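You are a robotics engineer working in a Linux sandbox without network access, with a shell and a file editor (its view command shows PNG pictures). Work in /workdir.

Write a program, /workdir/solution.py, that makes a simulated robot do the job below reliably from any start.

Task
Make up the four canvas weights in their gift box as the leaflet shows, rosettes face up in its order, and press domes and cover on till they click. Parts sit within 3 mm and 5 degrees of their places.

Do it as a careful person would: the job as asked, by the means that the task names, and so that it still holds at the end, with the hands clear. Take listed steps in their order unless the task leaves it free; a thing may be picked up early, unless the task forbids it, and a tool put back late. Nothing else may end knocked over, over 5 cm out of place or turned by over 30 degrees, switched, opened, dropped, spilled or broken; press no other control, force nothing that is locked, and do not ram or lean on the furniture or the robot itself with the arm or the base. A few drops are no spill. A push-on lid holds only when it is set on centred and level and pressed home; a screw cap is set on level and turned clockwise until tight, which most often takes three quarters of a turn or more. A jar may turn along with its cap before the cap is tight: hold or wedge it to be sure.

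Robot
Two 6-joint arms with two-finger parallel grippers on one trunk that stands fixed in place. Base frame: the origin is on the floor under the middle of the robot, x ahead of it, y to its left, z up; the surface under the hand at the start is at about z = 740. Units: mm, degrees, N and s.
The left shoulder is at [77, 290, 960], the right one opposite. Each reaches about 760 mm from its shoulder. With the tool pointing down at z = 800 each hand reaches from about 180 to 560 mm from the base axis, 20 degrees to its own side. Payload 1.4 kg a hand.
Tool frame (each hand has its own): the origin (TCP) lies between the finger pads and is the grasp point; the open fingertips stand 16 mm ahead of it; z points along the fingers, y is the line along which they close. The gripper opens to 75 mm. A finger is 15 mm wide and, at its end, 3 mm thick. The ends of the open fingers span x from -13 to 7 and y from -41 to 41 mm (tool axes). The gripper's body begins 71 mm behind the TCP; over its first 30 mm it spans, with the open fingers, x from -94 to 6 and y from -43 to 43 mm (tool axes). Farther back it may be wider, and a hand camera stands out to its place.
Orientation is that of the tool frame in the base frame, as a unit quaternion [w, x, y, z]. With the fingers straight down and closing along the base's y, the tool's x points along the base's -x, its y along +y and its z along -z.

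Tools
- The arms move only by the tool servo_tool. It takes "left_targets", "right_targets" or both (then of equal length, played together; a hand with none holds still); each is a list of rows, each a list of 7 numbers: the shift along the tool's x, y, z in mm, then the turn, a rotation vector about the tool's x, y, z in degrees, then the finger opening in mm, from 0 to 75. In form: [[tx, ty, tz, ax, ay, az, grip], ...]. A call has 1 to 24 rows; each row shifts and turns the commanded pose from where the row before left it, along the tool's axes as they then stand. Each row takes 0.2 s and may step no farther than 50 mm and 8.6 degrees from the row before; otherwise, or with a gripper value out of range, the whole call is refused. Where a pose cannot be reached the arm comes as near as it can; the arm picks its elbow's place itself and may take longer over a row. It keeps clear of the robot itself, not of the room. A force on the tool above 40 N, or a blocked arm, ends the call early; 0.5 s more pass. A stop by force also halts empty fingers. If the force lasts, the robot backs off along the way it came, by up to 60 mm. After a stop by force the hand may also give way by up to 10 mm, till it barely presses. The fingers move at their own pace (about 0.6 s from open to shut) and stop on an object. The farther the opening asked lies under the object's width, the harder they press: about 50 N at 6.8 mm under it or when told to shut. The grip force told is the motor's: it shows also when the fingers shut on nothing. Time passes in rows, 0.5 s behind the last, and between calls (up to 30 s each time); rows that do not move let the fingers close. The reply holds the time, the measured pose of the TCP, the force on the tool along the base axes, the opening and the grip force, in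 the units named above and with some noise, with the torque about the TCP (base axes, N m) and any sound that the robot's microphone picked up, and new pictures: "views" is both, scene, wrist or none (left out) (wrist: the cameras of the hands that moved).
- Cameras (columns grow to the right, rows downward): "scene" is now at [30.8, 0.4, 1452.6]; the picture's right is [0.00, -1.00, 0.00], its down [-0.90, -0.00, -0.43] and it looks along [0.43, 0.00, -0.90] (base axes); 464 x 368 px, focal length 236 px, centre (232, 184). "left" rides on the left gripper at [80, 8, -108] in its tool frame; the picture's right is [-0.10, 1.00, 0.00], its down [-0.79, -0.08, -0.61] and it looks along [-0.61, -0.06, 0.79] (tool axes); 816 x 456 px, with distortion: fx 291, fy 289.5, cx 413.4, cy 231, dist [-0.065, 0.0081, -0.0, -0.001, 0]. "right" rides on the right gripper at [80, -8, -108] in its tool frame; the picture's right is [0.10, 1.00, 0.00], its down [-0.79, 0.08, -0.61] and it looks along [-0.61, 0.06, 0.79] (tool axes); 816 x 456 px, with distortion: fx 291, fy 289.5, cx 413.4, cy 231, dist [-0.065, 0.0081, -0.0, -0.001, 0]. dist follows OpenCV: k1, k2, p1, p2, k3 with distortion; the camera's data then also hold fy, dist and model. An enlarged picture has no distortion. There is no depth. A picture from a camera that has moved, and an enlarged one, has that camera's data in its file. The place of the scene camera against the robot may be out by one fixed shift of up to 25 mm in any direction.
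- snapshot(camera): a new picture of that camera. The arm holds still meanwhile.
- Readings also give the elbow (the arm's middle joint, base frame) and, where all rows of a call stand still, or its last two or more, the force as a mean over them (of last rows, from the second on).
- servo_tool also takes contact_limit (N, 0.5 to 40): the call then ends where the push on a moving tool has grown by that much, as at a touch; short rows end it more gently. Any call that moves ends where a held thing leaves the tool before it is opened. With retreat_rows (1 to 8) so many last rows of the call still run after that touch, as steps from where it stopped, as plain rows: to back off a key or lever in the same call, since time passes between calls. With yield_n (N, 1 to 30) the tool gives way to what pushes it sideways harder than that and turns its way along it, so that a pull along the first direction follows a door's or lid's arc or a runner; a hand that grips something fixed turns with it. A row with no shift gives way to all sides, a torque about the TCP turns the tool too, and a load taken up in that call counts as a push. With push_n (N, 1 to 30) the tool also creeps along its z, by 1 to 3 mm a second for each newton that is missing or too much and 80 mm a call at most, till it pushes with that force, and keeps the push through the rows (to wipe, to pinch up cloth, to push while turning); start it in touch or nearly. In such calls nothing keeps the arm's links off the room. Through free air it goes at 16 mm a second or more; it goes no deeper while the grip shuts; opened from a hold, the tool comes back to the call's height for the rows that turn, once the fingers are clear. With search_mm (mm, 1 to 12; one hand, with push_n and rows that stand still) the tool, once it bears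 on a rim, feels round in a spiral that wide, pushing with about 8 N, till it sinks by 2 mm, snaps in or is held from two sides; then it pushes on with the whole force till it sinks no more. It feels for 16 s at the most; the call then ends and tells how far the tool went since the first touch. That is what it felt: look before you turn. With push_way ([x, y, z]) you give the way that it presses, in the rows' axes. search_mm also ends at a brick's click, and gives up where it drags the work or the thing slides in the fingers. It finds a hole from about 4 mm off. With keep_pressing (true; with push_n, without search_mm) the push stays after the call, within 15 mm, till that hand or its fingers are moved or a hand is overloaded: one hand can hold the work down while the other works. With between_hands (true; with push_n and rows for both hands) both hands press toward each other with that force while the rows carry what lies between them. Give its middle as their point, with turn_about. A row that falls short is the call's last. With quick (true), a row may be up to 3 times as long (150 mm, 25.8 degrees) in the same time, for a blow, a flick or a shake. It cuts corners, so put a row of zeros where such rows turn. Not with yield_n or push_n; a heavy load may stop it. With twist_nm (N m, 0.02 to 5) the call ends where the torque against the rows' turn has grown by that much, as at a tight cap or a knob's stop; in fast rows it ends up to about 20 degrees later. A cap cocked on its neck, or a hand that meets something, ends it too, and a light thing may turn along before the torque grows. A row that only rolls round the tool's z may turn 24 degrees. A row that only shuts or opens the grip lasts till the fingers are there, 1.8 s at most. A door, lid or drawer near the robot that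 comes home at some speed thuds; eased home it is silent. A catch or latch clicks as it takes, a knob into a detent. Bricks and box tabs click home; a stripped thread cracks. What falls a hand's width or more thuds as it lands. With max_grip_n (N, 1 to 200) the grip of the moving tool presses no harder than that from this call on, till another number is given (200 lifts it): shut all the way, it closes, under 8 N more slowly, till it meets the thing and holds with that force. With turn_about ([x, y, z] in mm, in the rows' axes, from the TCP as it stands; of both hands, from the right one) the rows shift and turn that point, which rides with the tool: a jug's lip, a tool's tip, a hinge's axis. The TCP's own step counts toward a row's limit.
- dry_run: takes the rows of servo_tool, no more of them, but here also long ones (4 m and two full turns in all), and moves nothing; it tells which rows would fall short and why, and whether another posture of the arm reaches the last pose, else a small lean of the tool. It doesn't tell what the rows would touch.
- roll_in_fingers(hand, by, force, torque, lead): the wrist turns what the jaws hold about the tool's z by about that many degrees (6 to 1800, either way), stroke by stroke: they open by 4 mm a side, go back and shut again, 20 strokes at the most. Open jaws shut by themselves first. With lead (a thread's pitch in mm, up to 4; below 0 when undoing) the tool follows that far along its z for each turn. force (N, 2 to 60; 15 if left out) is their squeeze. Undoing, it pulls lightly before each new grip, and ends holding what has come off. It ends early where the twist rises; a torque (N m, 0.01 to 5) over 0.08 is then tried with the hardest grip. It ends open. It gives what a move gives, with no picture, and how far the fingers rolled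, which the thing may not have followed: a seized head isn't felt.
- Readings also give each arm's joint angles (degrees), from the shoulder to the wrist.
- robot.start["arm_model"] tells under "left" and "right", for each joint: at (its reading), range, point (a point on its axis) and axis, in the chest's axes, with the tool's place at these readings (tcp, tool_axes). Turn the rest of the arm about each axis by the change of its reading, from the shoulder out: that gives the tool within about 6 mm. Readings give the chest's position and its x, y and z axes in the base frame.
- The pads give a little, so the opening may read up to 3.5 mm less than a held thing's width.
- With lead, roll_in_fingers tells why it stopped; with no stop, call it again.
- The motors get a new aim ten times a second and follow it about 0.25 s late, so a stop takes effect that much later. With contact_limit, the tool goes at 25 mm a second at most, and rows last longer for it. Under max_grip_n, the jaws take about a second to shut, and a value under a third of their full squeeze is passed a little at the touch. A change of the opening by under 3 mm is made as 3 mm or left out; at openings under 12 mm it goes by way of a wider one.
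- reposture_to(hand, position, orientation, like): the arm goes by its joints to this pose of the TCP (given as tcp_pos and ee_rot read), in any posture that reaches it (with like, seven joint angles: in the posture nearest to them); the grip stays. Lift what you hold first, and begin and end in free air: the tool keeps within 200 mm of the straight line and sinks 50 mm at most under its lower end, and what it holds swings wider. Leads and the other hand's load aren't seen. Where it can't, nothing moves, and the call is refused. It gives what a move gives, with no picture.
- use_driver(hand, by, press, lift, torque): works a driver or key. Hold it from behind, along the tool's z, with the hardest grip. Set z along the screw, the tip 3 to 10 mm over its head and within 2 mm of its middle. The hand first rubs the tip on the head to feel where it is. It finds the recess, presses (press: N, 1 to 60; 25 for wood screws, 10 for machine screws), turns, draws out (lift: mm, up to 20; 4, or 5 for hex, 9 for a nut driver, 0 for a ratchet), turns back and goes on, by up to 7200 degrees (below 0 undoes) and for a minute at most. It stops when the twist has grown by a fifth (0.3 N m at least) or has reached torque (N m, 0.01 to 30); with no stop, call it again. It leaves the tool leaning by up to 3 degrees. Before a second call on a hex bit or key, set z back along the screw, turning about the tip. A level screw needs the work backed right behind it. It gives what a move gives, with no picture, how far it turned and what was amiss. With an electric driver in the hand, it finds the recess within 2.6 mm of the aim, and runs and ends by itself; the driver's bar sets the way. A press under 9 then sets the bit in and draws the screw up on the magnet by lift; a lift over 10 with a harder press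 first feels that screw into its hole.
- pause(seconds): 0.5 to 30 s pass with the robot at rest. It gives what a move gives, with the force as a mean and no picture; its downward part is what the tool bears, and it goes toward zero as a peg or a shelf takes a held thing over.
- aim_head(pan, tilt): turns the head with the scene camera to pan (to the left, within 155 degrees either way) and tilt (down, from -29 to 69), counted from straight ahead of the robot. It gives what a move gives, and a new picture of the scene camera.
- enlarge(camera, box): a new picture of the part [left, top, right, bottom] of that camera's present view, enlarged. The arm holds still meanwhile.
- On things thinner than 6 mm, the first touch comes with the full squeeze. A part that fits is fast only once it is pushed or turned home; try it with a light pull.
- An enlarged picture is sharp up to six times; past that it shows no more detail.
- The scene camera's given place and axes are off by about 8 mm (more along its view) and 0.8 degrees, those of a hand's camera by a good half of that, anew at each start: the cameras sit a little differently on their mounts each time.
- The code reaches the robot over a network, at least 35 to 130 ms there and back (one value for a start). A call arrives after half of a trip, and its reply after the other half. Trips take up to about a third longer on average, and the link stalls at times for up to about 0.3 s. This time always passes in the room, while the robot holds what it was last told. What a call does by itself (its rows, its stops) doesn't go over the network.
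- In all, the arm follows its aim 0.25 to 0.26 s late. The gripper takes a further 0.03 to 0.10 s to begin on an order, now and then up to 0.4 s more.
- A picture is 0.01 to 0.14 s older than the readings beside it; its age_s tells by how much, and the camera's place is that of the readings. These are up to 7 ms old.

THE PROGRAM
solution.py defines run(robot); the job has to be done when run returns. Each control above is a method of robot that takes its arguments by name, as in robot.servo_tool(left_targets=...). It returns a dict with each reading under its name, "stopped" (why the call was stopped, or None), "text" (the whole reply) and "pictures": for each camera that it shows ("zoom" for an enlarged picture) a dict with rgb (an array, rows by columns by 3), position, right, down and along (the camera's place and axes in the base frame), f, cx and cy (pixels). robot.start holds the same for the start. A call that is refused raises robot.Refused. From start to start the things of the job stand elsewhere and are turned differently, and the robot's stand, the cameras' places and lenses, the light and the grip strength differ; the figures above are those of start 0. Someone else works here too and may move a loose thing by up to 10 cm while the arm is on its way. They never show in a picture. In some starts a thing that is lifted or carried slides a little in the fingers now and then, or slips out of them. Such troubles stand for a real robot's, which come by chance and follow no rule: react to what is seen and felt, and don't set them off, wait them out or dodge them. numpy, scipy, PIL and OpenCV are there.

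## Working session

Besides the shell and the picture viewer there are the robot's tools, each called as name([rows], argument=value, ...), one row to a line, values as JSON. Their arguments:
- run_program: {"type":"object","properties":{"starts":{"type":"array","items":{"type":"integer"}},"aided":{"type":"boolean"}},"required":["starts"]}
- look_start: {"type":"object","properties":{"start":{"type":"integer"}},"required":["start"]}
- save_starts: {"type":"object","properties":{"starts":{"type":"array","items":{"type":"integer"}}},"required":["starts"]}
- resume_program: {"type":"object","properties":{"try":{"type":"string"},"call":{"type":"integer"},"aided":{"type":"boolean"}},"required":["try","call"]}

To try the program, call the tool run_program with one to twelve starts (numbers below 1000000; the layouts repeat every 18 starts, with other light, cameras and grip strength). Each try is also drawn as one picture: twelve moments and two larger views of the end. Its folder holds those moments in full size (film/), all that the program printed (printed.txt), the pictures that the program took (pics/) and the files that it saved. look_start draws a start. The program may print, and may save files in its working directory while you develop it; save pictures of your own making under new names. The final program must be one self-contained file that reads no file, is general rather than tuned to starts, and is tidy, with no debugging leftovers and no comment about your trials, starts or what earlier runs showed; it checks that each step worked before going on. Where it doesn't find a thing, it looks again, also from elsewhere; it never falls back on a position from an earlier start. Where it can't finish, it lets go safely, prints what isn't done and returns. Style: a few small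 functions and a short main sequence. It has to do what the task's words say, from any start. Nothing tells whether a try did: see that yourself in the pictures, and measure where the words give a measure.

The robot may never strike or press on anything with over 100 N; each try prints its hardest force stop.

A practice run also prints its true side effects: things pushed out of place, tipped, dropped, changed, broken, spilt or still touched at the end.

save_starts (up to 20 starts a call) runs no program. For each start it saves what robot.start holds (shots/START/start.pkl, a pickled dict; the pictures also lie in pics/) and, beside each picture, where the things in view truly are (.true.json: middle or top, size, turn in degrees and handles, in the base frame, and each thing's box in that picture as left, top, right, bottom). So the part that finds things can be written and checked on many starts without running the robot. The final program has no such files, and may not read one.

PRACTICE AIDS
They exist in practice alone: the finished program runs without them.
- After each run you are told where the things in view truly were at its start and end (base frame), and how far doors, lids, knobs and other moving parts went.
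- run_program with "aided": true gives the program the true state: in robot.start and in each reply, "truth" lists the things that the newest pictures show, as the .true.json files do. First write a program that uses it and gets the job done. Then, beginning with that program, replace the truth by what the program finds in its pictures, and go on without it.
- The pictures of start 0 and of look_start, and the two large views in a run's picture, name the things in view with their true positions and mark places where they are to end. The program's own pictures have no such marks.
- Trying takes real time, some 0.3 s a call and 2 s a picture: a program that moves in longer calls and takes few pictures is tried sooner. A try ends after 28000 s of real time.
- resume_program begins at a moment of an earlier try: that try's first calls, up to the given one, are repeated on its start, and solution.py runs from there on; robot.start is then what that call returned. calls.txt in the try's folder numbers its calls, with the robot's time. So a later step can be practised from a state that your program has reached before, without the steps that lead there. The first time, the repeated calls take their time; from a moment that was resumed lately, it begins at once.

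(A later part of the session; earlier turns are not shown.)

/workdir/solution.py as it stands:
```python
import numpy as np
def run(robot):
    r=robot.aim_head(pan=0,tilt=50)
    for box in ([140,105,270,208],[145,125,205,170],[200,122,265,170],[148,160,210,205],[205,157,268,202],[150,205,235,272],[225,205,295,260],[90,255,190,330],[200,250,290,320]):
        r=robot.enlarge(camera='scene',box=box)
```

```bash
cd /workdir; cat > mont.py <<'E'
import sys, cv2, numpy as np
def mont(files,out,cols=3,scale=1.0):
    ims=[cv2.imread(f) if isinstance(f,str) else f for f in files]
    ims=[cv2.resize(i,None,fx=scale,fy=scale,interpolation=cv2.INTER_CUBIC if scale>1 else cv2.INTER_AREA) for i in ims]
    h=max(i.shape[0] for i in ims); w=max(i.shape[1] for i in ims)
    rows=(len(ims)+cols-1)//cols
    M=np.zeros((rows*h,cols*w,3),np.uint8)
    for k,i in enumerate(ims):
        if isinstance(files[k],str): cv2.putText(i,files[k].split('/')[-1][:-4],(2,12),0,0.45,(0,255,255),1)
        M[k//cols*h:k//cols*h+i.shape[0],k%cols*w:k%cols*w+i.shape[1]]=i
    cv2.imwrite(out,M)
if __name__=='__main__':
    mont(sys.argv[4:],sys.argv[1],int(sys.argv[2]),float(sys.argv[3]))
E
python3 mont.py tmp/a.png 2 1.6 runs/004_start16/pics/00[3-6]_zoom.png;python3 mont.py tmp/b.png 2 1.5 runs/004_start16/pics/00[7-9]_zoom.png runs/004_start16/pics/010_zoom.png
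```

```text
(no output)
```

View /workdir/tmp/a.png

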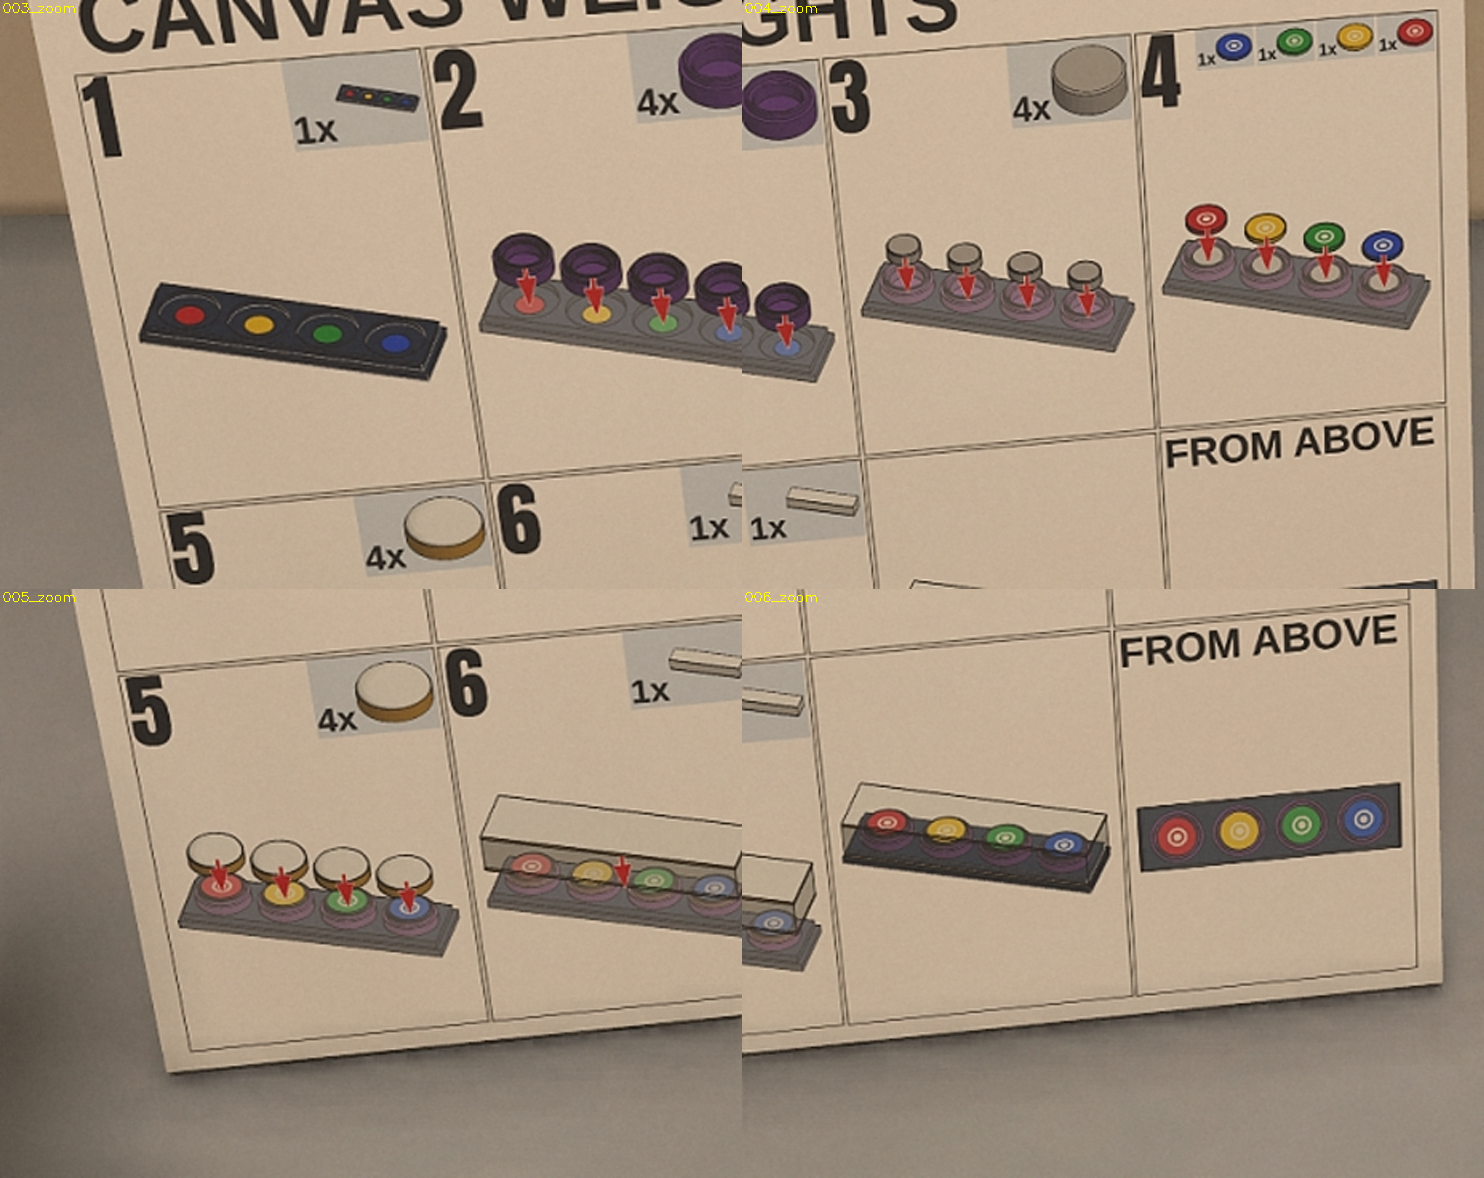

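View /workdir/tmp/b.png

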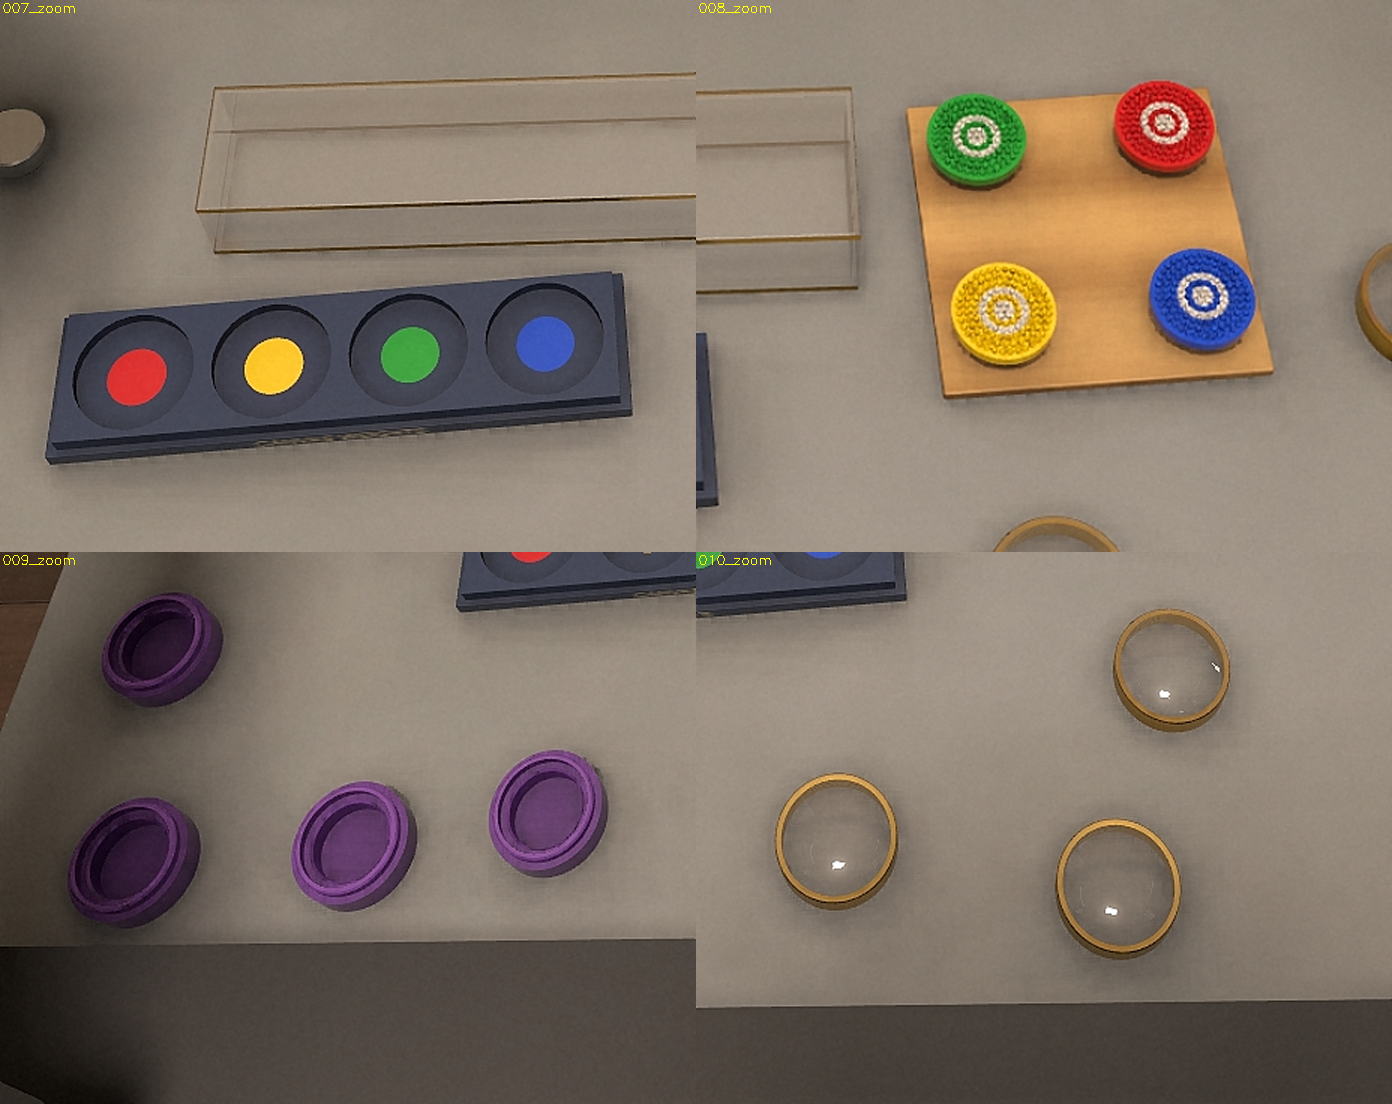

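```bash
cd /workdir
cat > kin.py <<'E'
import numpy as np
from scipy.spatial.transform import Rotation as Rot
J=[0,1,3,4,5,6]
class Kin:
    def __init__(s,start,hand):
        m=start['arm_model'][hand]
        C=np.array(start['chest axes']).T; c=np.array(start['chest position'])
        s.at=np.array(m['at'])[J]; s.rng=np.array(m['range'])[J]
        s.pt=np.array(m['point'])[J]@C.T+c; s.ax=np.array(m['axis'])[J]@C.T
        s.ax/=np.linalg.norm(s.ax,axis=1)[:,None]
        s.p0=C@np.array(m['tcp'])+c; s.R0=Rot.from_matrix(C@np.array(m['tool_axes']).T).as_matrix()
    def fk(s,q,full=False):
        R=np.eye(3);t=np.zeros(3);P=[];A=[]
        for i in range(6):
            P.append(R@s.pt[i]+t);A.append(R@s.ax[i])
            Ri=Rot.from_rotvec(s.ax[i]*np.radians(q[i]-s.at[i])).as_matrix()
            t=t+R@(s.pt[i]-Ri@s.pt[i]);R=R@Ri
        p=R@s.p0+t;Rt=R@s.R0
        return (p,Rt,np.array(P),np.array(A)) if full else (p,Rt)
    def ik(s,p,R,q0=None,n=60):
        q=np.array(s.at if q0 is None else q0,float)
        for _ in range(n):
            pp,RR,P,A=s.fk(q,True)
            e=np.r_[p-pp,200*Rot.from_matrix(R@RR.T).as_rotvec()]
            if np.linalg.norm(e)<0.02:break
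            Jm=np.vstack([np.cross(A,pp-P).T,200*A.T])
            dq=np.degrees(Jm.T@np.linalg.solve(Jm@Jm.T+25*np.eye(6),e))
            q=np.clip(q+dq/max(1,abs(dq).max()/15),s.rng[:,0],s.rng[:,1])
        return q,np.linalg.norm(e)
def tool(az,tilt=0):
    "camera side faces away from azimuth az; fingers lean outward by tilt"
    return Rot.from_euler('zy',[0,180-tilt],degrees=True).as_matrix() if az is None else (Rot.from_euler('z',az,degrees=True)*Rot.from_euler('y',180-tilt,degrees=True)).as_matrix()
E
python3 -c "
import pickle,numpy as np
from kin import *
np.set_printoptions(precision=1,suppress=True,linewidth=150)
d=pickle.load(open('shots/0/start.pkl','rb'))
k=Kin(d,'left')
for q in ([0,0,90,90,90,0],[0,90,2,88,90,0],[0,0,2,0,90,0]):
    p,R,P,A=k.fk(np.array(q),True);print(q,p,R.round(2).tolist());print(P)
for z in (750,800,850):
  for tilt in (0,10,20,30):
    q=None;out=[]
    for r in range(100,760,10):
        q,e=k.ik(np.array([60+r,300,z]),tool(0,tilt),q if q is not None else [0,10,100,70,90,0])
        if e<0.5: out.append((r,q.copy()))
    print(z,tilt,out[0][0],out[0][1],out[-1][0],out[-1][1])
for i in range(18):
    d=pickle.load(open(f'shots/{i}/start.pkl','rb'))
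    a=Kin(d,'left');b=Kin(d,'right')
    print(i,a.fk([0,0,90,90,90,0])[0],b.fk([0,0,90,90,90,0])[0],d['left_tcp_pos'],d['right_tcp_pos'],d['pictures']['left']['f'],d['pictures']['right']['f'],d['pictures']['scene']['f'],d['pictures']['left']['rgb'].shape,d['pictures']['scene']['rgb'].shape)
"
```

```text
[0, 0, 90, 90, 90, 0] [ 281.1  300.  1043.6] [[-1.0, 0.0, 0.0], [0.0, 1.0, -0.0], [-0.0, -0.0, -1.0]]
[[  60.1  300.   919. ]
 [  80.1  299.9  959.9]
 [  80.1  300.  1223.9]
 [ 325.1  300.  1283.9]
 [ 364.6  300.  1209.9]
 [ 325.2  300.  1174.6]]
[0, 90, 2, 88, 90, 0] [547.1 300.  771.1] [[-1.0, 0.0, 0.0], [0.0, 1.0, -0.0], [-0.0, -0.0, -1.0]]
[[  60.1  300.   919. ]
 [  80.1  299.9  959.9]
 [ 344.1  300.   959.9]
 [ 591.   300.  1011.3]
 [ 630.5  300.1  937.4]
 [ 591.1  300.   902. ]]
[0, 0, 2, 0, 90, 0] [  81.   300.  1709.4] [[1.0, -0.0, 0.03], [0.0, 1.0, -0.0], [-0.03, 0.0, 1.0]]
[[  60.1  300.   919. ]
 [  80.1  299.9  959.9]
 [  80.1  300.  1223.9]
 [  28.7  300.  1470.8]
 [  -8.2  300.  1546.1]
 [  32.4  300.  1580. ]]
750 0 100 [  0.    5.6 165.3   9.1  90.    0. ] 490 [ 0.  82.4 22.4 75.2 90.   0. ]
750 10 100 [  0.   -5.5 174.2   1.3  90.    0. ] 530 [ 0.  79.5 27.3 63.1 90.   0. ]
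750 20 140 [  0.   -4.1 175.  -10.9  90.    0. ] 570 [ 0.  77.8 31.6 50.6 90.   0. ]
750 30 190 [  0.    4.5 173.8 -28.3  90.    0. ] 610 [ 0.  77.9 33.9 38.2 90.   0. ]
800 0 100 [  0.  -12.  160.6  31.4  90.    0. ] 480 [ 0.  72.4 31.3 76.4 90.   0. ]
800 10 100 [  0.  -27.3 167.6  29.7  90.    0. ] 520 [ 0.  70.8 33.6 65.6 90.   0. ]
800 20 100 [  0.  -46.9 173.9  33.   90.    0. ] 570 [ 0.  77.9 20.1 62.  90.   0. ]
800 30 150 [  0.  -38.5 175.   13.5  90.    0. ] 610 [ 0.  75.5 27.2 47.2 90.   0. ]
850 0 100 [  0.  -22.6 153.1  49.5  90.    0. ] 470 [ 0.  67.1 30.4 82.5 90.   0. ]
850 10 100 [  0.  -37.  158.4  48.6  90.    0. ] 510 [ 0.  65.7 32.3 72.1 90.   0. ]
850 20 100 [  0.  -53.3 163.2  50.2  90.    0. ] 560 [ 0.  73.3 17.8 68.9 90.   0. ]
850 30 100 [  0.  -72.2 167.   55.2  90.    0. ] 600 [ 0.  69.4 28.2 52.4 90.   0. ]
0 [ 281.1  300.  1043.6] [ 281.1 -300.  1043.6] [305.0, 138.2, 957.3] [269.1, -452.7, 1005.9] 291.0 291.0 235.9 (456, 816, 3) (368, 464, 3)
1 [ 281.   300.2 1043.5] [ 281.  -299.8 1043.5] [325.7, 79.0, 957.0] [320.9, -228.6, 956.2] 291.0 291.0 209.9 (456, 816, 3) (368, 464, 3)
2 [ 281.1  300.  1043.7] [ 281.1 -300.  1043.7] [310.3, 120.7, 957.1] [309.8, -117.1, 956.8] 291.0 291.0 202.7 (456, 816, 3) (368, 464, 3)
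3 [ 280.8  300.3 1043.7] [ 281.  -299.8 1043.6] [229.1, 497.1, 986.0] [324.7, -81.6, 957.1] 291.0 291.0 177.8 (456, 816, 3) (368, 464, 3)
4 [ 280.9  300.1 1043.6] [ 280.9 -300.  1043.6] [300.0, 250.4, 955.6] [290.0, -417.5, 953.7] 291.0 291.0 238.1 (456, 816, 3) (368, 464, 3)
5 [ 280.8  300.2 1043.8] [ 281.2 -299.9 1043.9] [316.2, 104.0, 962.1] [305.9, -132.0, 962.0] 291.0 291.0 193.2 (456, 816, 3) (368, 464, 3)
6 [ 280.9  300.  1043.8] [ 280.9 -300.  1043.8] [259.7, 86.5, 991.8] [340.1, -198.3, 956.3] 291.0 291.0 224.5 (456, 816, 3) (368, 464, 3)
7 [ 280.8  300.1 1043.8] [ 281.  -299.9 1043.7] [350.4, 180.0, 957.3] [282.8, -436.5, 1005.8] 291.0 291.0 213.6 (456, 816, 3) (368, 464, 3)
8 [ 280.9  300.  1043.5] [ 281.  -300.1 1043.6] [319.0, 231.7, 956.7] [300.7, -394.7, 953.5] 291.0 291.0 202.7 (456, 816, 3) (368, 464, 3)
9 [ 280.9  300.1 1043.6] [ 281.2 -299.9 1043.6] [324.8, 225.2, 956.3] [290.2, -416.4, 953.7] 291.0 291.0 209.5 (456, 816, 3) (368, 464, 3)
10 [ 280.9  300.1 1043.9] [ 280.9 -299.9 1043.8] [317.0, 102.7, 957.5] [324.6, -220.2, 990.3] 291.0 291.0 193.5 (456, 816, 3) (368, 464, 3)
11 [ 281.1  300.1 1043.5] [ 281.2 -299.9 1043.5] [266.0, 65.4, 998.1] [321.1, -229.2, 993.8] 291.0 291.0 200.1 (456, 816, 3) (368, 464, 3)
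12 [ 280.9  299.9 1043.7] [ 280.9 -300.2 1043.8] [347.7, 190.8, 961.8] [303.7, -136.4, 1002.6] 291.0 291.0 192.7 (456, 816, 3) (368, 464, 3)
13 [ 281.   300.  1043.7] [ 281.  -299.9 1043.7] [324.3, 82.4, 956.8] [316.3, -236.2, 980.6] 291.0 291.0 185.7 (456, 816, 3) (368, 464, 3)
14 [ 281.1  300.  1043.7] [ 281.1 -300.1 1043.7] [302.3, 140.2, 994.8] [269.7, -455.9, 984.2] 291.0 291.0 217.5 (456, 816, 3) (368, 464, 3)
15 [ 280.8  300.1 1043.6] [ 280.9 -299.9 1043.6] [249.3, 108.0, 1020.0] [292.3, -161.2, 984.4] 291.0 291.0 185.6 (456, 816, 3) (368, 464, 3)
16 [ 280.8  300.1 1043.8] [ 281.  -299.8 1043.8] [287.6, 273.2, 1026.6] [299.6, -398.6, 955.0] 291.0 291.0 220.2 (456, 816, 3) (368, 464, 3)
17 [ 281.   300.1 1043.6] [ 281.  -299.9 1043.7] [307.0, 244.0, 1021.9] [291.4, -419.1, 959.6] 291.0 291.0 196.3 (456, 816, 3) (368, 464, 3)
```

```bash
cd /workdir; python3 -c "
import json,numpy as np
for i in range(18):
    seen={}
    for c in ('scene','left','right'):
        for t in json.load(open(f'shots/{i}/pics/000_{c}.true.json'))['things']:
            seen[(t['name'],tuple(t['centre']))]=t
    out=[]
    for (n,c),t in seen.items():
        dl=np.hypot(c[0]-60,c[1]-300);dr=np.hypot(c[0]-60,c[1]+300)
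        if 'box' in n:
            u=np.array([np.cos(np.radians(t['yaw'])),np.sin(np.radians(t['yaw']))])
            pk=[np.array(c[:2])+u*57*(k-1.5) for k in range(4)]
            s=' '.join('%d/%d'%(np.hypot(p[0]-60,p[1]-300),np.hypot(p[0]-60,p[1]+300)) for p in pk)
        elif min(dl,dr)>545: out.append('%s %d'%(n.split()[-1],min(dl,dr)))
    print(i,s,out)
"
cat > lib0.py <<'E'
import numpy as np, pickle, cv2
from scipy.spatial.transform import Rotation as Rot
class Rec:
    "records all calls"
    def __init__(s,robot):
        s.r=robot; s.start=robot.start; s.Refused=robot.Refused; s.log=[('start',{},s.slim(robot.start))]
    def slim(s,r):
        d={k:v for k,v in r.items() if k!='pictures'}
        d['pictures']={c:{k:(v if k!='rgb' else None) for k,v in p.items()} for c,p in r.get('pictures',{}).items()}
        return d
    def __getattr__(s,n):
        def f(**k):
            r=getattr(s.r,n)(**k); s.log.append((n,k,s.slim(r))); return r
        return f
    def save(s): pickle.dump(s.log,open('log.pkl','wb'))
def qmat(q): return Rot.from_quat([q[1],q[2],q[3],q[0]]).as_matrix()
def tool(az,tilt=0): return (Rot.from_euler('z',az,degrees=True)*Rot.from_euler('y',180-tilt,degrees=True)).as_matrix()
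class Arm:
    def __init__(s,robot,hand):
        s.r=robot;s.h=hand;s.read(robot.start);s.cp=s.p.copy();s.cR=s.R.copy();s.g=75
    def read(s,r):
        s.p=np.array(r[s.h+'_tcp_pos']);s.R=qmat(r[s.h+'_ee_rot']);s.last=r;s.F=np.array(r[s.h+'_force']);s.q=np.array(r[s.h+'_joint angles'])
    def rows(s,p,R,step=30,n=None):
        p=np.array(p,float);rv=Rot.from_matrix(s.cR.T@R).as_rotvec()
        n=n or int(max(1,np.ceil(np.linalg.norm(p-s.cp)/step),np.ceil(np.degrees(np.linalg.norm(rv))/8)))
        out=[];d=(p-s.cp)/n;dR=Rot.from_rotvec(rv/n).as_matrix()
        for i in range(n):
            out.append([*map(float,s.cR.T@d),*map(float,np.degrees(rv/n)),float(s.g)]);s.cR=s.cR@dR;s.cp=s.cp+d
        return out
    def play(s,rows,**k):
        for i in range(0,len(rows),24):
            r=s.r.servo_tool(**{s.h+'_targets':rows[i:i+24]},**k);s.read(r)
            if r['stopped']:print('STOP',r['stopped']);break
        return r
    def go(s,p,R=None,step=30,n=None,**k):
        return s.play(s.rows(p,s.cR if R is None else R,step,n),**k)
    def err(s):
        return np.round(s.p-s.cp,1),np.round(np.degrees(Rot.from_matrix(s.R@s.cR.T).as_rotvec()),2),s.F
E
cat > exp1.py <<'E'
def run(robot):
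    robot=Rec(robot)
    a=Arm(robot,'left')
    r=a.go([361,135,880],tool(-30),views='wrist');print(r['text']);print(a.err())
    for i in range(3):
        a.play([[0,0,0,0,0,0,75]]);print('still',a.err())
    for d in ([1,0,0],)*8+([-1,0,0],)*8+([0,1,0],)*8+([0,-1,0],)*8+([0,0,1],)*8+([0,0,-1],)*8:
        a.go(a.cp+np.array(d)*1.5);print(d,a.p,*a.err(),a.q)
    a.go([361,135,820],tool(-90),views='wrist');print(a.err())
    r=robot.enlarge(camera='left',box=[280,80,550,320]);print(r['text'],{k:v for k,v in r['pictures']['zoom'].items() if k!='rgb'}, r['pictures']['zoom']['rgb'].shape)
    a.g=30;a.go(a.cp,n=4,views='wrist')
    a.g=0;a.go(a.cp,n=4,views='both')
    r=robot.aim_head(pan=20,tilt=55)
    r=robot.enlarge(camera='scene',box=[130,100,330,260])
    r=robot.dry_run(left_targets=[[0,-300,0,0,0,0,75]]);print(r['text'])
    r=robot.snapshot(camera='left');print(r['text'],r.keys())
    robot.save()
E
cat lib0.py exp1.py > solution.py
```

```text
0 369/516 400/471 436/429 476/390 []
1 559/560 593/534 630/512 670/496 ['slug 630', 'disc 593', 'slug 621', 'disc 603']
2 473/530 507/497 546/469 588/446 ['slug 563']
3 416/611 438/568 466/529 498/493 []
4 443/687 454/642 471/600 494/561 ['disc 569', 'disc 586', 'slug 556']
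5 396/580 417/535 445/492 478/451 []
6 420/538 452/500 489/465 529/434 ['slug 550']
7 443/611 461/567 486/525 515/487 ['disc 563']
8 412/650 423/603 441/558 466/516 ['slug 562']
9 400/632 420/590 447/551 479/515 ['disc 591', 'disc 610', 'slug 576']
10 394/492 432/453 473/418 518/387 []
11 464/507 497/469 533/435 573/406 ['slug 596']
12 338/492 394/482 450/478 506/481 ['slug 582']
13 394/422 438/382 485/347 533/319 []
14 432/583 462/545 496/512 533/482 ['shell 639']
15 411/534 441/491 475/452 513/418 []
16 305/598 328/551 359/507 396/465 []
17 385/475 386/531 395/588 411/645 ['slug 562', 'shell 552', 'dome 626']
```

run_program(starts=[16])

```text
start 16: the program ran to its end; ended at 49 s after 60 calls; force stops 0; side effects: none; picture: runs/005_start16/film.png
truly, at the start (base frame, mm): gift box base middle [361.0, 135.0, 748.0], turned -86.0 degrees; weight shell middle [232.0, 191.0, 750.0], turned 22.0 degrees; steel slug middle [404.0, 323.0, 746.0], turned -16.0 degrees; rosette disc middle [475.0, -149.0, 757.0], turned -86.0 degrees; weight shell middle [214.0, 365.0, 750.0], turned 12.0 degrees; steel slug middle [468.0, 296.0, 746.0], turned -89.0 degrees; rosette disc middle [401.0, -84.0, 757.0], turned -86.0 degrees; weight shell middle [220.0, 272.0, 750.0], turned -22.0 degrees; steel slug middle [446.0, 390.0, 746.0], turned 165.0 degrees; rosette disc middle [470.0, -79.0, 757.0], turned -86.0 degrees; weight shell middle [304.0, 383.0, 750.0], turned 67.0 degrees; steel slug middle [569.0, 394.0, 746.0], turned 134.0 degrees; rosette disc middle [405.0, -154.0, 757.0], turned -86.0 degrees; gold-rimmed dome middle [241.0, 43.0, 749.0], turned 137.0 degrees; gold-rimmed dome middle [223.0, -67.0, 749.0], turned -24.0 degrees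; gold-rimmed dome middle [307.0, -95.0, 749.0], turned -69.0 degrees
truly, at the end (base frame, mm): gift box base middle [361.0, 135.0, 748.0], turned -86.0 degrees; weight shell middle [232.0, 191.0, 750.0], turned 22.0 degrees; steel slug middle [404.0, 323.0, 746.0], turned -16.0 degrees; rosette disc middle [475.0, -149.0, 757.0], turned -86.0 degrees; weight shell middle [214.0, 365.0, 750.0], turned 12.0 degrees; steel slug middle [468.0, 296.0, 746.0], turned -89.0 degrees; rosette disc middle [401.0, -84.0, 757.0], turned -86.0 degrees; weight shell middle [220.0, 272.0, 750.0], turned -22.0 degrees; rosette disc middle [470.0, -79.0, 757.0], turned -86.0 degrees; weight shell middle [304.0, 383.0, 750.0], turned 67.0 degrees; steel slug middle [569.0, 394.0, 746.0], turned 134.0 degrees; rosette disc middle [405.0, -154.0, 757.0], turned -86.0 degrees; gold-rimmed dome middle [241.0, 43.0, 749.0], turned 137.0 degrees; gold-rimmed dome middle [223.0, -67.0, 749.0], turned -24.0 degrees; gold-rimmed dome middle [307.0, -95.0, 749.0], turned -69.0 degrees; gold-rimmed dome middle [407.0, -236.0, 749.0], turned -98.0 degrees
 1] [361.4 136.4 881.6] [0.4 1.4 0.1] [-0.12 -0.44 -0.13] [-0.3  1.  -0.4] [28.7 27.8  0.  92.3 59.5 90.1 -1.4]
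[0, 0, 1] [361.3 136.3 883. ] [0.3 1.3 0. ] [-0.09 -0.33 -0.13] [-1.8  1.4 -0.9] [28.7 27.8  0.  92.  59.8 90.1 -1.4]
[0, 0, 1] [362.  135.5 884.8] [1.  0.5 0.3] [-0.09 -0.33 -0.13] [-1.4  1.2 -0.1] [28.8 27.8  0.  91.6 60.2 90.1 -1.3]
[0, 0, 1] [361.4 135.9 885.6] [ 0.4  0.9 -0.4] [-0.06 -0.22 -0.13] [-1.2  0.6 -1.1] [28.8 27.8  0.  91.4 60.6 90.1 -1.3]
[0, 0, 1] [361.  136.2 886.7] [-0.   1.2 -0.8] [ 0.11 -0.03 -0.13] [-1.7  1.7 -0.7] [28.8 27.8  0.  91.2 60.9 90.1 -1.3]
[0, 0, 1] [360.9 136.5 887.3] [-0.1  1.5 -1.7] [ 0.14  0.08 -0.13] [-1.   0.8 -1.2] [28.7 27.8  0.  91.1 61.1 90.1 -1.4]
[0, 0, 1] [361.9 136.3 888.5] [ 0.9  1.3 -2. ] [ 0.08 -0.14 -0.13] [-0.2  0.2 -0.7] [28.7 27.8  0.  90.8 61.3 90.1 -1.4]
[0, 0, 1] [361.2 136.4 889.4] [ 0.2  1.4 -2.6] [ 0.14  0.08 -0.13] [ 0.1  0.3 -0.4] [28.7 27.8  0.  90.7 61.6 90.1 -1.4]
[0, 0, -1] [361.2 136.1 889.3] [ 0.2  1.1 -1.2] [ 0.11 -0.03 -0.13] [-0.6  0.4 -1.2] [28.8 27.8  0.  90.7 61.5 90.1 -1.3]
[0, 0, -1] [361.2 136.  889.2] [0.2 1.  0.2] [ 0.11 -0.03 -0.13] [-0.5  1.1 -1.3] [28.8 27.8  0.  90.7 61.5 90.1 -1.3]
[0, 0, -1] [361.9 135.8 889. ] [0.9 0.8 1.5] [ 0.08 -0.14 -0.13] [ 0.5 -0.4  0.5] [28.7 27.8  0.  90.7 61.4 90.1 -1.4]
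[0, 0, -1] [361.9 135.6 888.8] [0.9 0.6 2.8] [ 0.08 -0.14 -0.13] [-0.6 -0.5  0.4] [28.8 27.8  0.  90.7 61.3 90.1 -1.4]
[0, 0, -1] [362.8 135.2 888.1] [1.8 0.2 3.6] [-0.12 -0.44 -0.13] [ 0.1 -0.2  0.2] [28.8 27.8  0.  90.8 60.9 90.1 -1.3]
[0, 0, -1] [362.3 135.2 886.6] [1.3 0.2 3.6] [-0.12 -0.44 -0.13] [ 0.6 -0.8  1.2] [28.8 27.9  0.  91.2 60.6 90.1 -1.3]
[0, 0, -1] [362.9 134.7 886.2] [ 1.9 -0.3  4.7] [-0.26 -0.52 -0.13] [-0.1 -0.2  0.8] [28.8 27.9  0.  91.2 60.4 90.1 -1.3]
[0, 0, -1] [362.7 135.1 884.7] [1.7 0.1 4.7] [-0.26 -0.52 -0.13] [0.7 0.  0.2] [28.8 27.9  0.  91.5 60.1 90.1 -1.3]
(array([1.5, 1.2, 2.4]), array([-0.08, -0.24,  0.81]), array([1.4, 0.5, 0.1]))
1.82 times; it has an f, cx and cy of its own {'position': array([368.5, 216.2, 929.7]), 'right': array([ 0.9965, -0.0837,  0.0034]), 'down': array([-0.0683, -0.7872,  0.6128]), 'along': array([-0.0486, -0.611 , -0.7901]), 'f': 530.2, 'cx': 404.3, 'cy': 286.0, 'age_s': 0.033} (453, 816, 3)
left hand would fall short: row 1 (row 1: the arm would meet the robot's body; short by 120.0 mm and 0.0 degrees; no clear posture reaches the last pose from here)
taken dict_keys(['stopped', 'text', 'taken', 'pictures'])
```

```bash
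cd /workdir; head -66 runs/005_start16/printed.txt | cut -c1-160; ls runs/005_start16/pics runs/005_start16
```

```text
time: 2.2
left_tcp_pos: [358.5, 138.4, 884.0]
left_ee_rot: [0.0, 0.253, 0.967, 0.001]
left_force: [-2.5, 2.4, -0.5]
left_torque: [0.02, 0.0, 0.01]
left_grip_width: 75.1
left_gripper_force: 0.1
left_joint angles: [28.6, 27.3, 0.0, 92.7, 60.1, 90.1, -0.8]
left_elbow: [183.9, 232.9, 1195.2]
right_tcp_pos: [299.5, -398.6, 955.0]
right_ee_rot: [-0.004, 0.001, 1.0, -0.001]
right_force: [-1.3, 0.1, 0.6]
right_torque: [0.0, 0.0, -0.04]
right_grip_width: 75.1
right_gripper_force: 0.0
right_joint angles: [-19.1, 6.7, 0.0, 103.3, 70.4, 90.2, -19.0]
right_elbow: [107.9, -316.9, 1222.0]
left joints allow a turn about the tool's z of: [120.0, -120.0]
chest position: [-0.1, -0.0, 960.1]
chest axes: [[1.0, 0.0, 0.0], [0.0, 1.0, 0.0], [0.0, 0.0, 1.0]]
head pan, tilt: [16.6, 64.8]
(array([-2.5,  3.4,  4. ]), array([ 0.11, -0.03,  0.68]), array([-2.5,  2.4, -0.5]))
still (array([-2.5,  3.4,  3.5]), array([0.14, 0.08, 0.57]), array([-2. ,  1.2, -0.3]))
still (array([-2.5,  3.3,  3.5]), array([0.14, 0.08, 0.57]), array([-1.4,  1.4,  0.1]))
still (array([-2.4,  3.3,  3.5]), array([ 0.11, -0.03,  0.57]), array([-1.3,  0.2, -0.5]))
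[1, 0, 0] [360.2 137.6 883.2] [-2.3  2.6  3.2] [ 0.11 -0.03  0.57] [-1.2  0.3  0.1] [28.6 27.8  0.  92.2 60.1 90.1 -0.9]
[1, 0, 0] [361.9 137.  882.3] [-2.1  2.   2.3] [-0.03 -0.11  0.45] [-1.7  0.8  0.6] [28.5 28.1  0.  91.8 60.  90.1 -1. ]
[1, 0, 0] [364.  136.4 882.4] [-1.5  1.4  2.4] [-0.09 -0.33  0.45] [-1.8  0.9  0.1] [28.5 28.4  0.  91.3 60.  90.1 -1.1]
[1, 0, 0] [366.  135.7 881.8] [-1.   0.7  1.8] [-0.12 -0.44  0.45] [-1.7  0.9  0.2] [28.4 28.8  0.  90.8 60.  90.1 -1.2]
[1, 0, 0] [368.1 135.5 882.4] [-0.4  0.5  2.4] [-0.15 -0.55  0.45] [-1.9  0.9 -1.2] [28.3 29.   0.  90.3 60.1 90.1 -1.3]
[1, 0, 0] [369.9 134.7 882.2] [-0.1 -0.3  2.2] [-0.15 -0.55  0.45] [-1.9  0.   0.2] [28.3 29.4  0.  89.8 60.2 90.1 -1.3]
[1, 0, 0] [371.2 134.3 882.7] [-0.3 -0.7  2.7] [-0.15 -0.55  0.34] [-0.9  1.2 -0.5] [28.2 29.6  0.  89.4 60.4 90.1 -1.5]
[1, 0, 0] [372.8 133.7 882.9] [-0.2 -1.3  2.9] [-0.15 -0.55  0.34] [-2.2  1.5  0.2] [28.2 30.   0.  88.6 60.7 90.1 -1.6]
[-1, 0, 0] [373.1 133.2 883.1] [ 1.6 -1.8  3.1] [-0.29 -0.63  0.2 ] [-0.7  0.1 -0.3] [28.2 30.   0.  88.6 60.7 90.1 -1.5]
[-1, 0, 0] [373.1 133.1 883.2] [ 3.1 -1.9  3.2] [-0.29 -0.63  0.2 ] [ 0.4 -1.3 -0.2] [28.3 30.   0.  88.6 60.7 90.1 -1.5]
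[-1, 0, 0] [370.2 134.4 880.8] [ 1.7 -0.6  0.8] [ 0.08 -0.14  0.2 ] [ 0.9  0.3 -0.1] [28.3 30.   0.  89.2 60.6 90.1 -1.5]
[-1, 0, 0] [368.3 134.6 879.8] [ 1.3 -0.4 -0.2] [0.17 0.19 0.09] [ 0.5 -0.8  0.6] [28.4 30.   0.  89.5 60.7 90.1 -1.5]
[-1, 0, 0] [365.9 136.1 878. ] [ 0.4  1.1 -2. ] [0.37 0.49 0.09] [ 3.1 -2.   0.4] [28.4 29.9  0.  90.2 60.5 90.1 -1.5]
[-1, 0, 0] [364.6 136.4 876.9] [ 0.6  1.4 -3.1] [0.54 0.69 0.09] [ 2.4 -1.1  0.1] [28.5 29.8  0.  90.6 60.3 90.1 -1.4]
[-1, 0, 0] [362.8 136.5 877.3] [ 0.3  1.5 -2.7] [ 0.51  0.58 -0.02] [ 2.5 -0.7  0.7] [28.6 29.5  0.  91.  60.3 90.1 -1.4]
[-1, 0, 0] [361.2 136.8 877.2] [ 0.2  1.8 -2.8] [ 0.4   0.6  -0.02] [ 2.1 -1.6 -1.2] [28.7 29.1  0.  91.6 60.  90.1 -1.4]
[0, 1, 0] [361.2 137.1 876.9] [ 0.2  0.6 -3.1] [ 0.51  0.58 -0.02] [ 1.4 -0.9 -0.3] [28.6 29.1  0.  91.7 60.  90.1 -1.4]
[0, 1, 0] [360.8 137.9 876.8] [-0.2 -0.1 -3.2] [ 0.4   0.6  -0.02] [ 2.3 -0.7  0.8] [28.6 29.   0.  92.  59.8 90.1 -1.4]
[0, 1, 0] [360.3 138.9 876.5] [-0.7 -0.6 -3.5] [0.54 0.69 0.09] [ 2.4 -1.8  0. ] [28.4 28.8  0.  92.3 59.7 90.1 -1.5]
[0, 1, 0] [360.6 139.8 876.8] [-0.4 -1.2 -3.2] [0.4  0.6  0.09] [ 1.3 -1.5 -0.3] [28.3 28.7  0.  92.3 59.7 90.1 -1.6]
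[0, 1, 0] [359.9 140.8 876.8] [-1.1 -1.7 -3.2] [0.4  0.61 0.2 ] [ 1.6 -1.4  0.2] [28.2 28.4  0.  92.8 59.5 90.1 -1.6]
[0, 1, 0] [359.6 142.  876.5] [-1.4 -2.  -3.5] [0.4  0.61 0.2 ] [ 1.1 -1.3  0.6] [28.1 28.3  0.  93.  59.4 90.1 -1.8]
[0, 1, 0] [359.8 143.4 877.3] [-1.2 -2.1 -2.7] [0.4  0.61 0.2 ] [ 2.  -1.6  0.3] [27.9 28.1  0.  93.1 59.4 90.1 -2. ]
[0, 1, 0] [359.7 145.8 877.7] [-1.3 -1.2 -2.3] [0.37 0.49 0.09] [ 3.  -1.9  0.2] [27.6 27.8  0.  93.6 59.3 90.1 -2.3]
[0, -1, 0] [358.9 145.5 877.3] [-2.1  0.  -2.7] [0.4  0.6  0.09] [ 0.5 -0.4  0. ] [27.7 27.8  0.  93.6 59.3 90.1 -2.2]
[0, -1, 0] [358.8 144.9 877.2] [-2.2  0.9 -2.8] [ 0.51  0.58 -0.02] [ 0.9 -0.6 -0.3] [27.8 27.8  0.  93.6 59.3 90.1 -2.2]
[0, -1, 0] [358.3 144.1 877.3] [-2.7  1.6 -2.7] [ 0.51  0.57 -0.13] [-1.4  1.  -1.1] [27.9 27.8  0.  93.6 59.4 90.1 -2.2]
[0, -1, 0] [358.7 143.6 877.6] [-2.3  2.6 -2.4] [ 0.4   0.6  -0.13] [-2.4  1.3 -1.2] [27.9 27.8  0.  93.5 59.4 90.1 -2.1]
[0, -1, 0] [359.5 141.6 878.4] [-1.5  2.1 -1.6] [ 0.28  0.16 -0.13] [-1.7  0.7 -0.7] [28.1 27.8  0.  93.2 59.3 90.1 -2. ]
[0, -1, 0] [359.8 140.  879.4] [-1.2  2.  -0.6] [ 0.14  0.08 -0.13] [-2.1  1.1 -0.6] [28.3 27.8  0.  92.9 59.4 90.1 -1.8]
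[0, -1, 0] [360.3 138.8 880. ] [-0.7  2.3  0. ] [ 0.08 -0.14 -0.13] [-1.   1.1  0. ] [28.5 27.8  0.  92.8 59.3 90.1 -1.7]
[0, -1, 0] [361.6 136.2 881.5] [0.6 1.2 1.5] [-0.15 -0.55 -0.13] [0.4 0.6 0.1] [28.7 27.8  0.  92.3 59.4 90.1 -1.4]
[0, 0, 1] [361.4 136.4 881.6] [0.4 1.4 0.1] [-0.12 -0.44 -0.13] [-0.3  1.  -0.4] [28.7 27.8  0.  92.3 59.5 90.1 -1.4]
[0, 0, 1] [361.3 136.3 883. ] [0.3 1.3 0. ] [-0.09 -0.33 -0.13] [-1.8  1.4 -0.9] [28.7 27.8  0.  92.  59.8 90.1 -1.4]
[0, 0, 1] [362.  135.5 884.8] [1.  0.5 0.3] [-0.09 -0.33 -0.13] [-1.4  1.2 -0.1] [28.8 27.8  0.  91.6 60.2 90.1 -1.3]
[0, 0, 1] [361.4 135.9 885.6] [ 0.4  0.9 -0.4] [-0.06 -0.22 -0.13] [-1.2  0.6 -1.1] [28.8 27.8  0.  91.4 60.6 90.1 -1.3]
[0, 0, 1] [361.  136.2 886.7] [-0.   1.2 -0.8] [ 0.11 -0.03 -0.13] [-1.7  1.7 -0.7] [28.8 27.8  0.  91.2 60.9 90.1 -1.3]
[0, 0, 1] [360.9 136.5 887.3] [-0.1  1.5 -1.7] [ 0.14  0.08 -0.13] [-1.   0.8 -1.2] [28.7 27.8  0.  91.1 61.1 90.1 -1.4]
[0, 0, 1] [361.9 136.3 888.5] [ 0.9  1.3 -2. ] [ 0.08 -0.14 -0.13] [-0.2  0.2 -0.7] [28.7 27.8  0.  90.8 61.3 90.1 -1.4]
[0, 0, 1] [361.2 136.4 889.4] [ 0.2  1.4 -2.6] [ 0.14  0.08 -0.13] [ 0.1  0.3 -0.4] [28.7 27.8  0.  90.7 61.6 90.1 -1.4]
[0, 0, -1] [361.2 136.1 889.3] [ 0.2  1.1 -1.2] [ 0.11 -0.03 -0.13] [-0.6  0.4 -1.2] [28.8 27.8  0.  90.7 61.5 90.1 -1.3]
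runs/005_start16:
calls.txt
film
film.png
log.pkl
pics
printed.txt
solution.py

runs/005_start16/pics:
000_left.json
000_left.png
000_right.json
000_right.png
000_scene.json
000_scene.png
001_left.json
001_left.png
060_left.json
060_left.png
062_zoom.json
062_zoom.png
063_left.json
063_left.png
064_left.json
064_left.png
064_scene.json
064_scene.png
065_scene.json
065_scene.png
066_zoom.json
066_zoom.png
068_left.json
068_left.png
```

```bash
cd /workdir; P=runs/005_start16/pics; python3 mont.py tmp/a.png 2 1 $(ls $P/*.png | tail -n +4 | grep -v scene | head -6)
```

```text
(no output)
```

View /workdir/tmp/a.png

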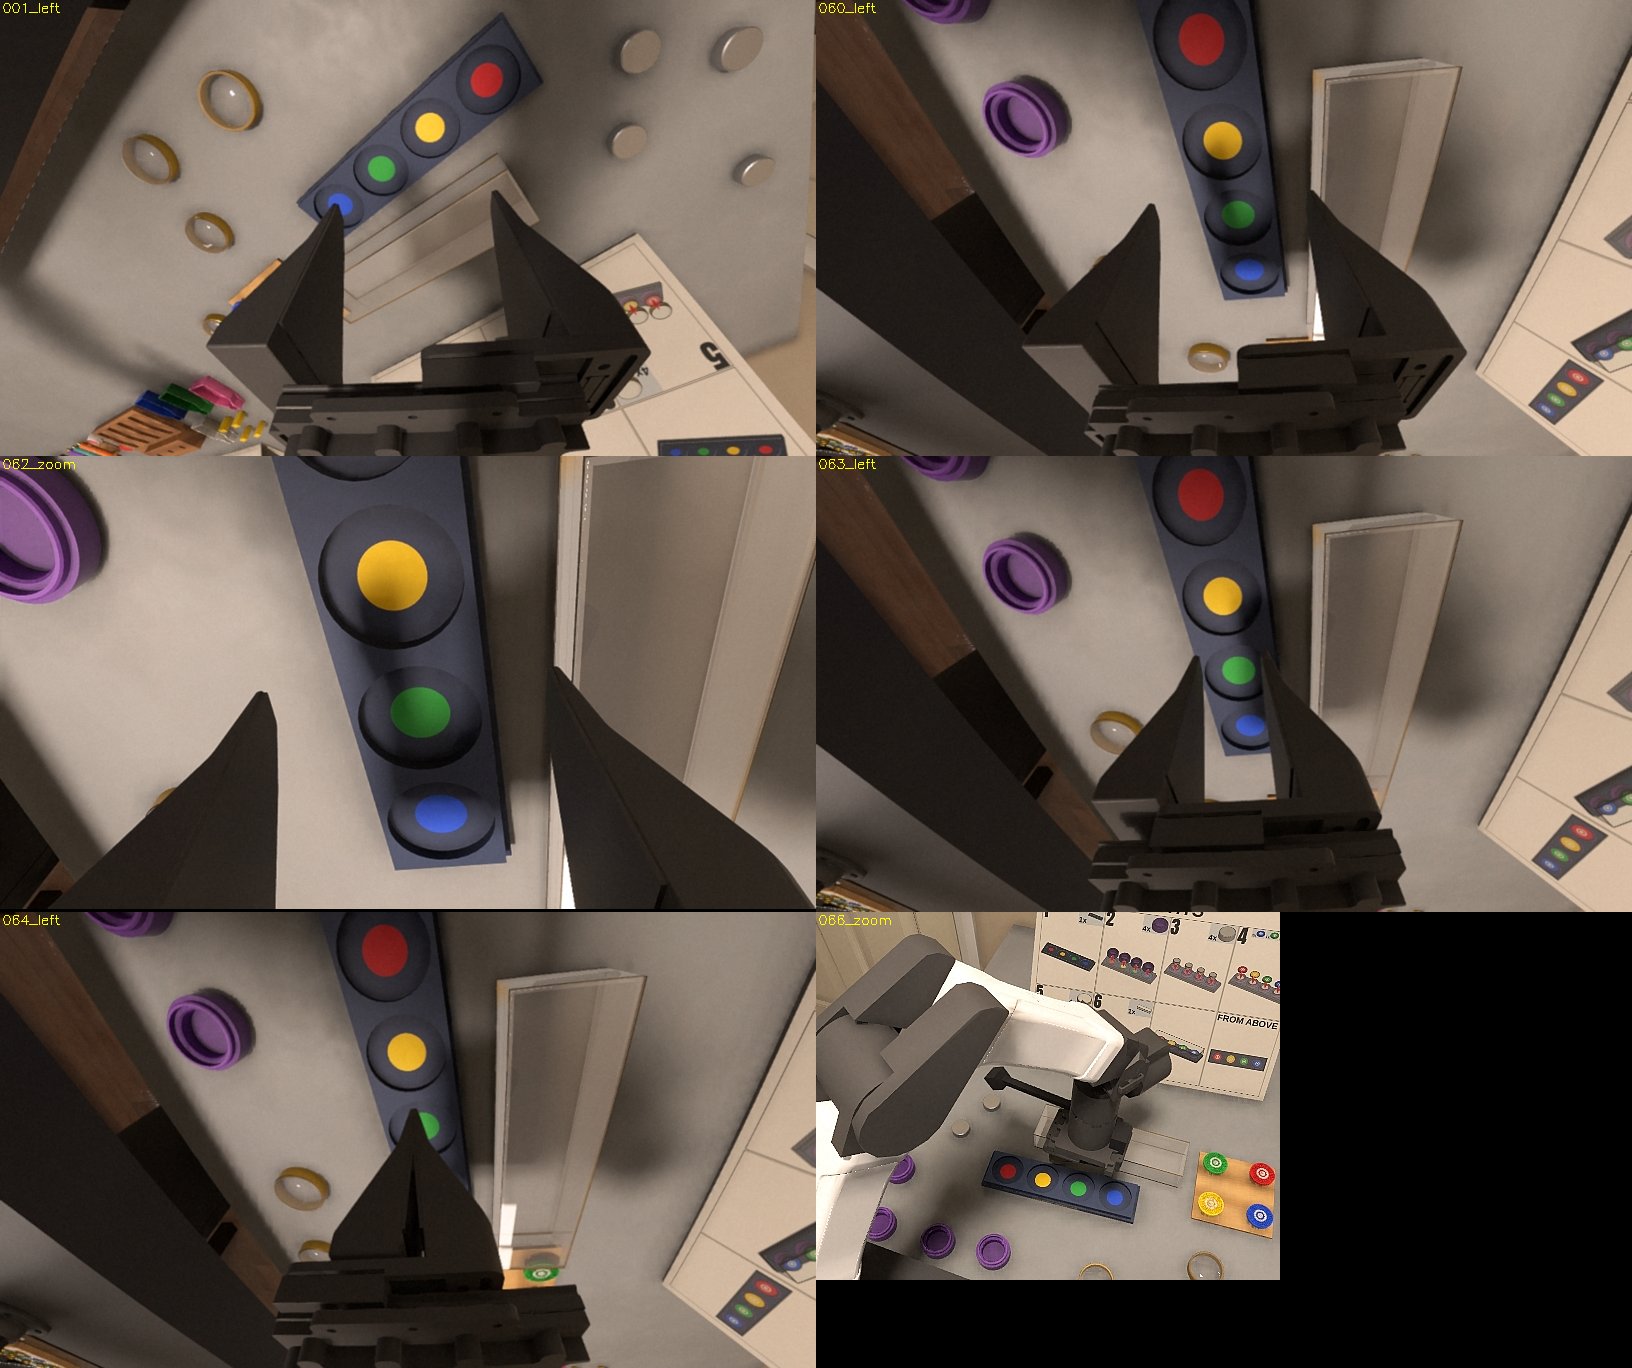

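```bash
cd /workdir; cat >> lib0.py <<'E'
def project(pic,P):
    P=np.atleast_2d(P)-pic['position'];z=P@pic['along'];x=P@pic['right']/z;y=P@pic['down']/z
    if 'dist' in pic:
        k1,k2,p1,p2,k3=pic['dist'];r=x*x+y*y;s=1+k1*r+k2*r*r+k3*r**3
        x,y=x*s+2*p1*x*y+p2*(r+2*x*x),y*s+p1*(r+2*y*y)+2*p2*x*y
    return np.c_[pic['f']*x+pic['cx'],pic.get('fy',pic['f'])*y+pic['cy']]
E
cat > exp2.py <<'E'
def run(robot):
    robot=Rec(robot)
    a=Arm(robot,'left');b=Arm(robot,'right')
    def look(a,P,az,tilt,h,half=70,back=0):
        R=tool(az,tilt);P=np.array(P,float)
        d=R@np.array([-0.6,0,0.8])
        a.go([a.cp[0],a.cp[1],max(a.cp[2],860)])
        T=P-d*h
        a.go([T[0],T[1],max(T[2],860)],R)
        r=a.go(T,R,views='wrist');pic=r['pictures'][a.h]
        u=project(pic,P)[0]
        robot.enlarge(camera=a.h,box=[int(u[0]-half*1.79),int(u[1]-half),int(u[0]+half*1.79),int(u[1]+half)])
        print(len(robot.log),P,a.err())
    look(a,[361,135,756],-4,0,70,110)
    look(a,[361,135,756],-4,20,90,110)
    look(a,[355,219,756],-50,10,70,65)
    look(a,[232,191,750],-30,0,60,55)
    look(a,[232,191,750],-30,20,80,55)
    look(a,[404,323,746],0,0,60,50)
    look(a,[455,110,760],-4,0,100,110)
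    look(a,[455,110,760],-60,0,100,110)
    a.go([300,300,950],tool(0))
    look(b,[401,-84,757],30,0,60,50)
    look(b,[401,-84,757],30,25,80,50)
    look(b,[307,-95,750],40,0,60,55)
    look(b,[307,-95,750],40,25,80,55)
    b.go([300,-400,950],tool(0))
    r=robot.aim_head(pan=10,tilt=60);pic=r['pictures']['scene']
    for P,h in (([361,135,750],38),([455,110,760],40),([232,191,750],31),([440,-115,750],31),([307,-95,750],31)):
        u=project(pic,P)[0]
        robot.enlarge(camera='scene',box=[int(u[0]-h*1.26),int(u[1]-h),int(u[0]+h*1.26),int(u[1]+h)])
    robot.save()
E
cat lib0.py exp2.py > solution.py
```

```text
(no output)
```

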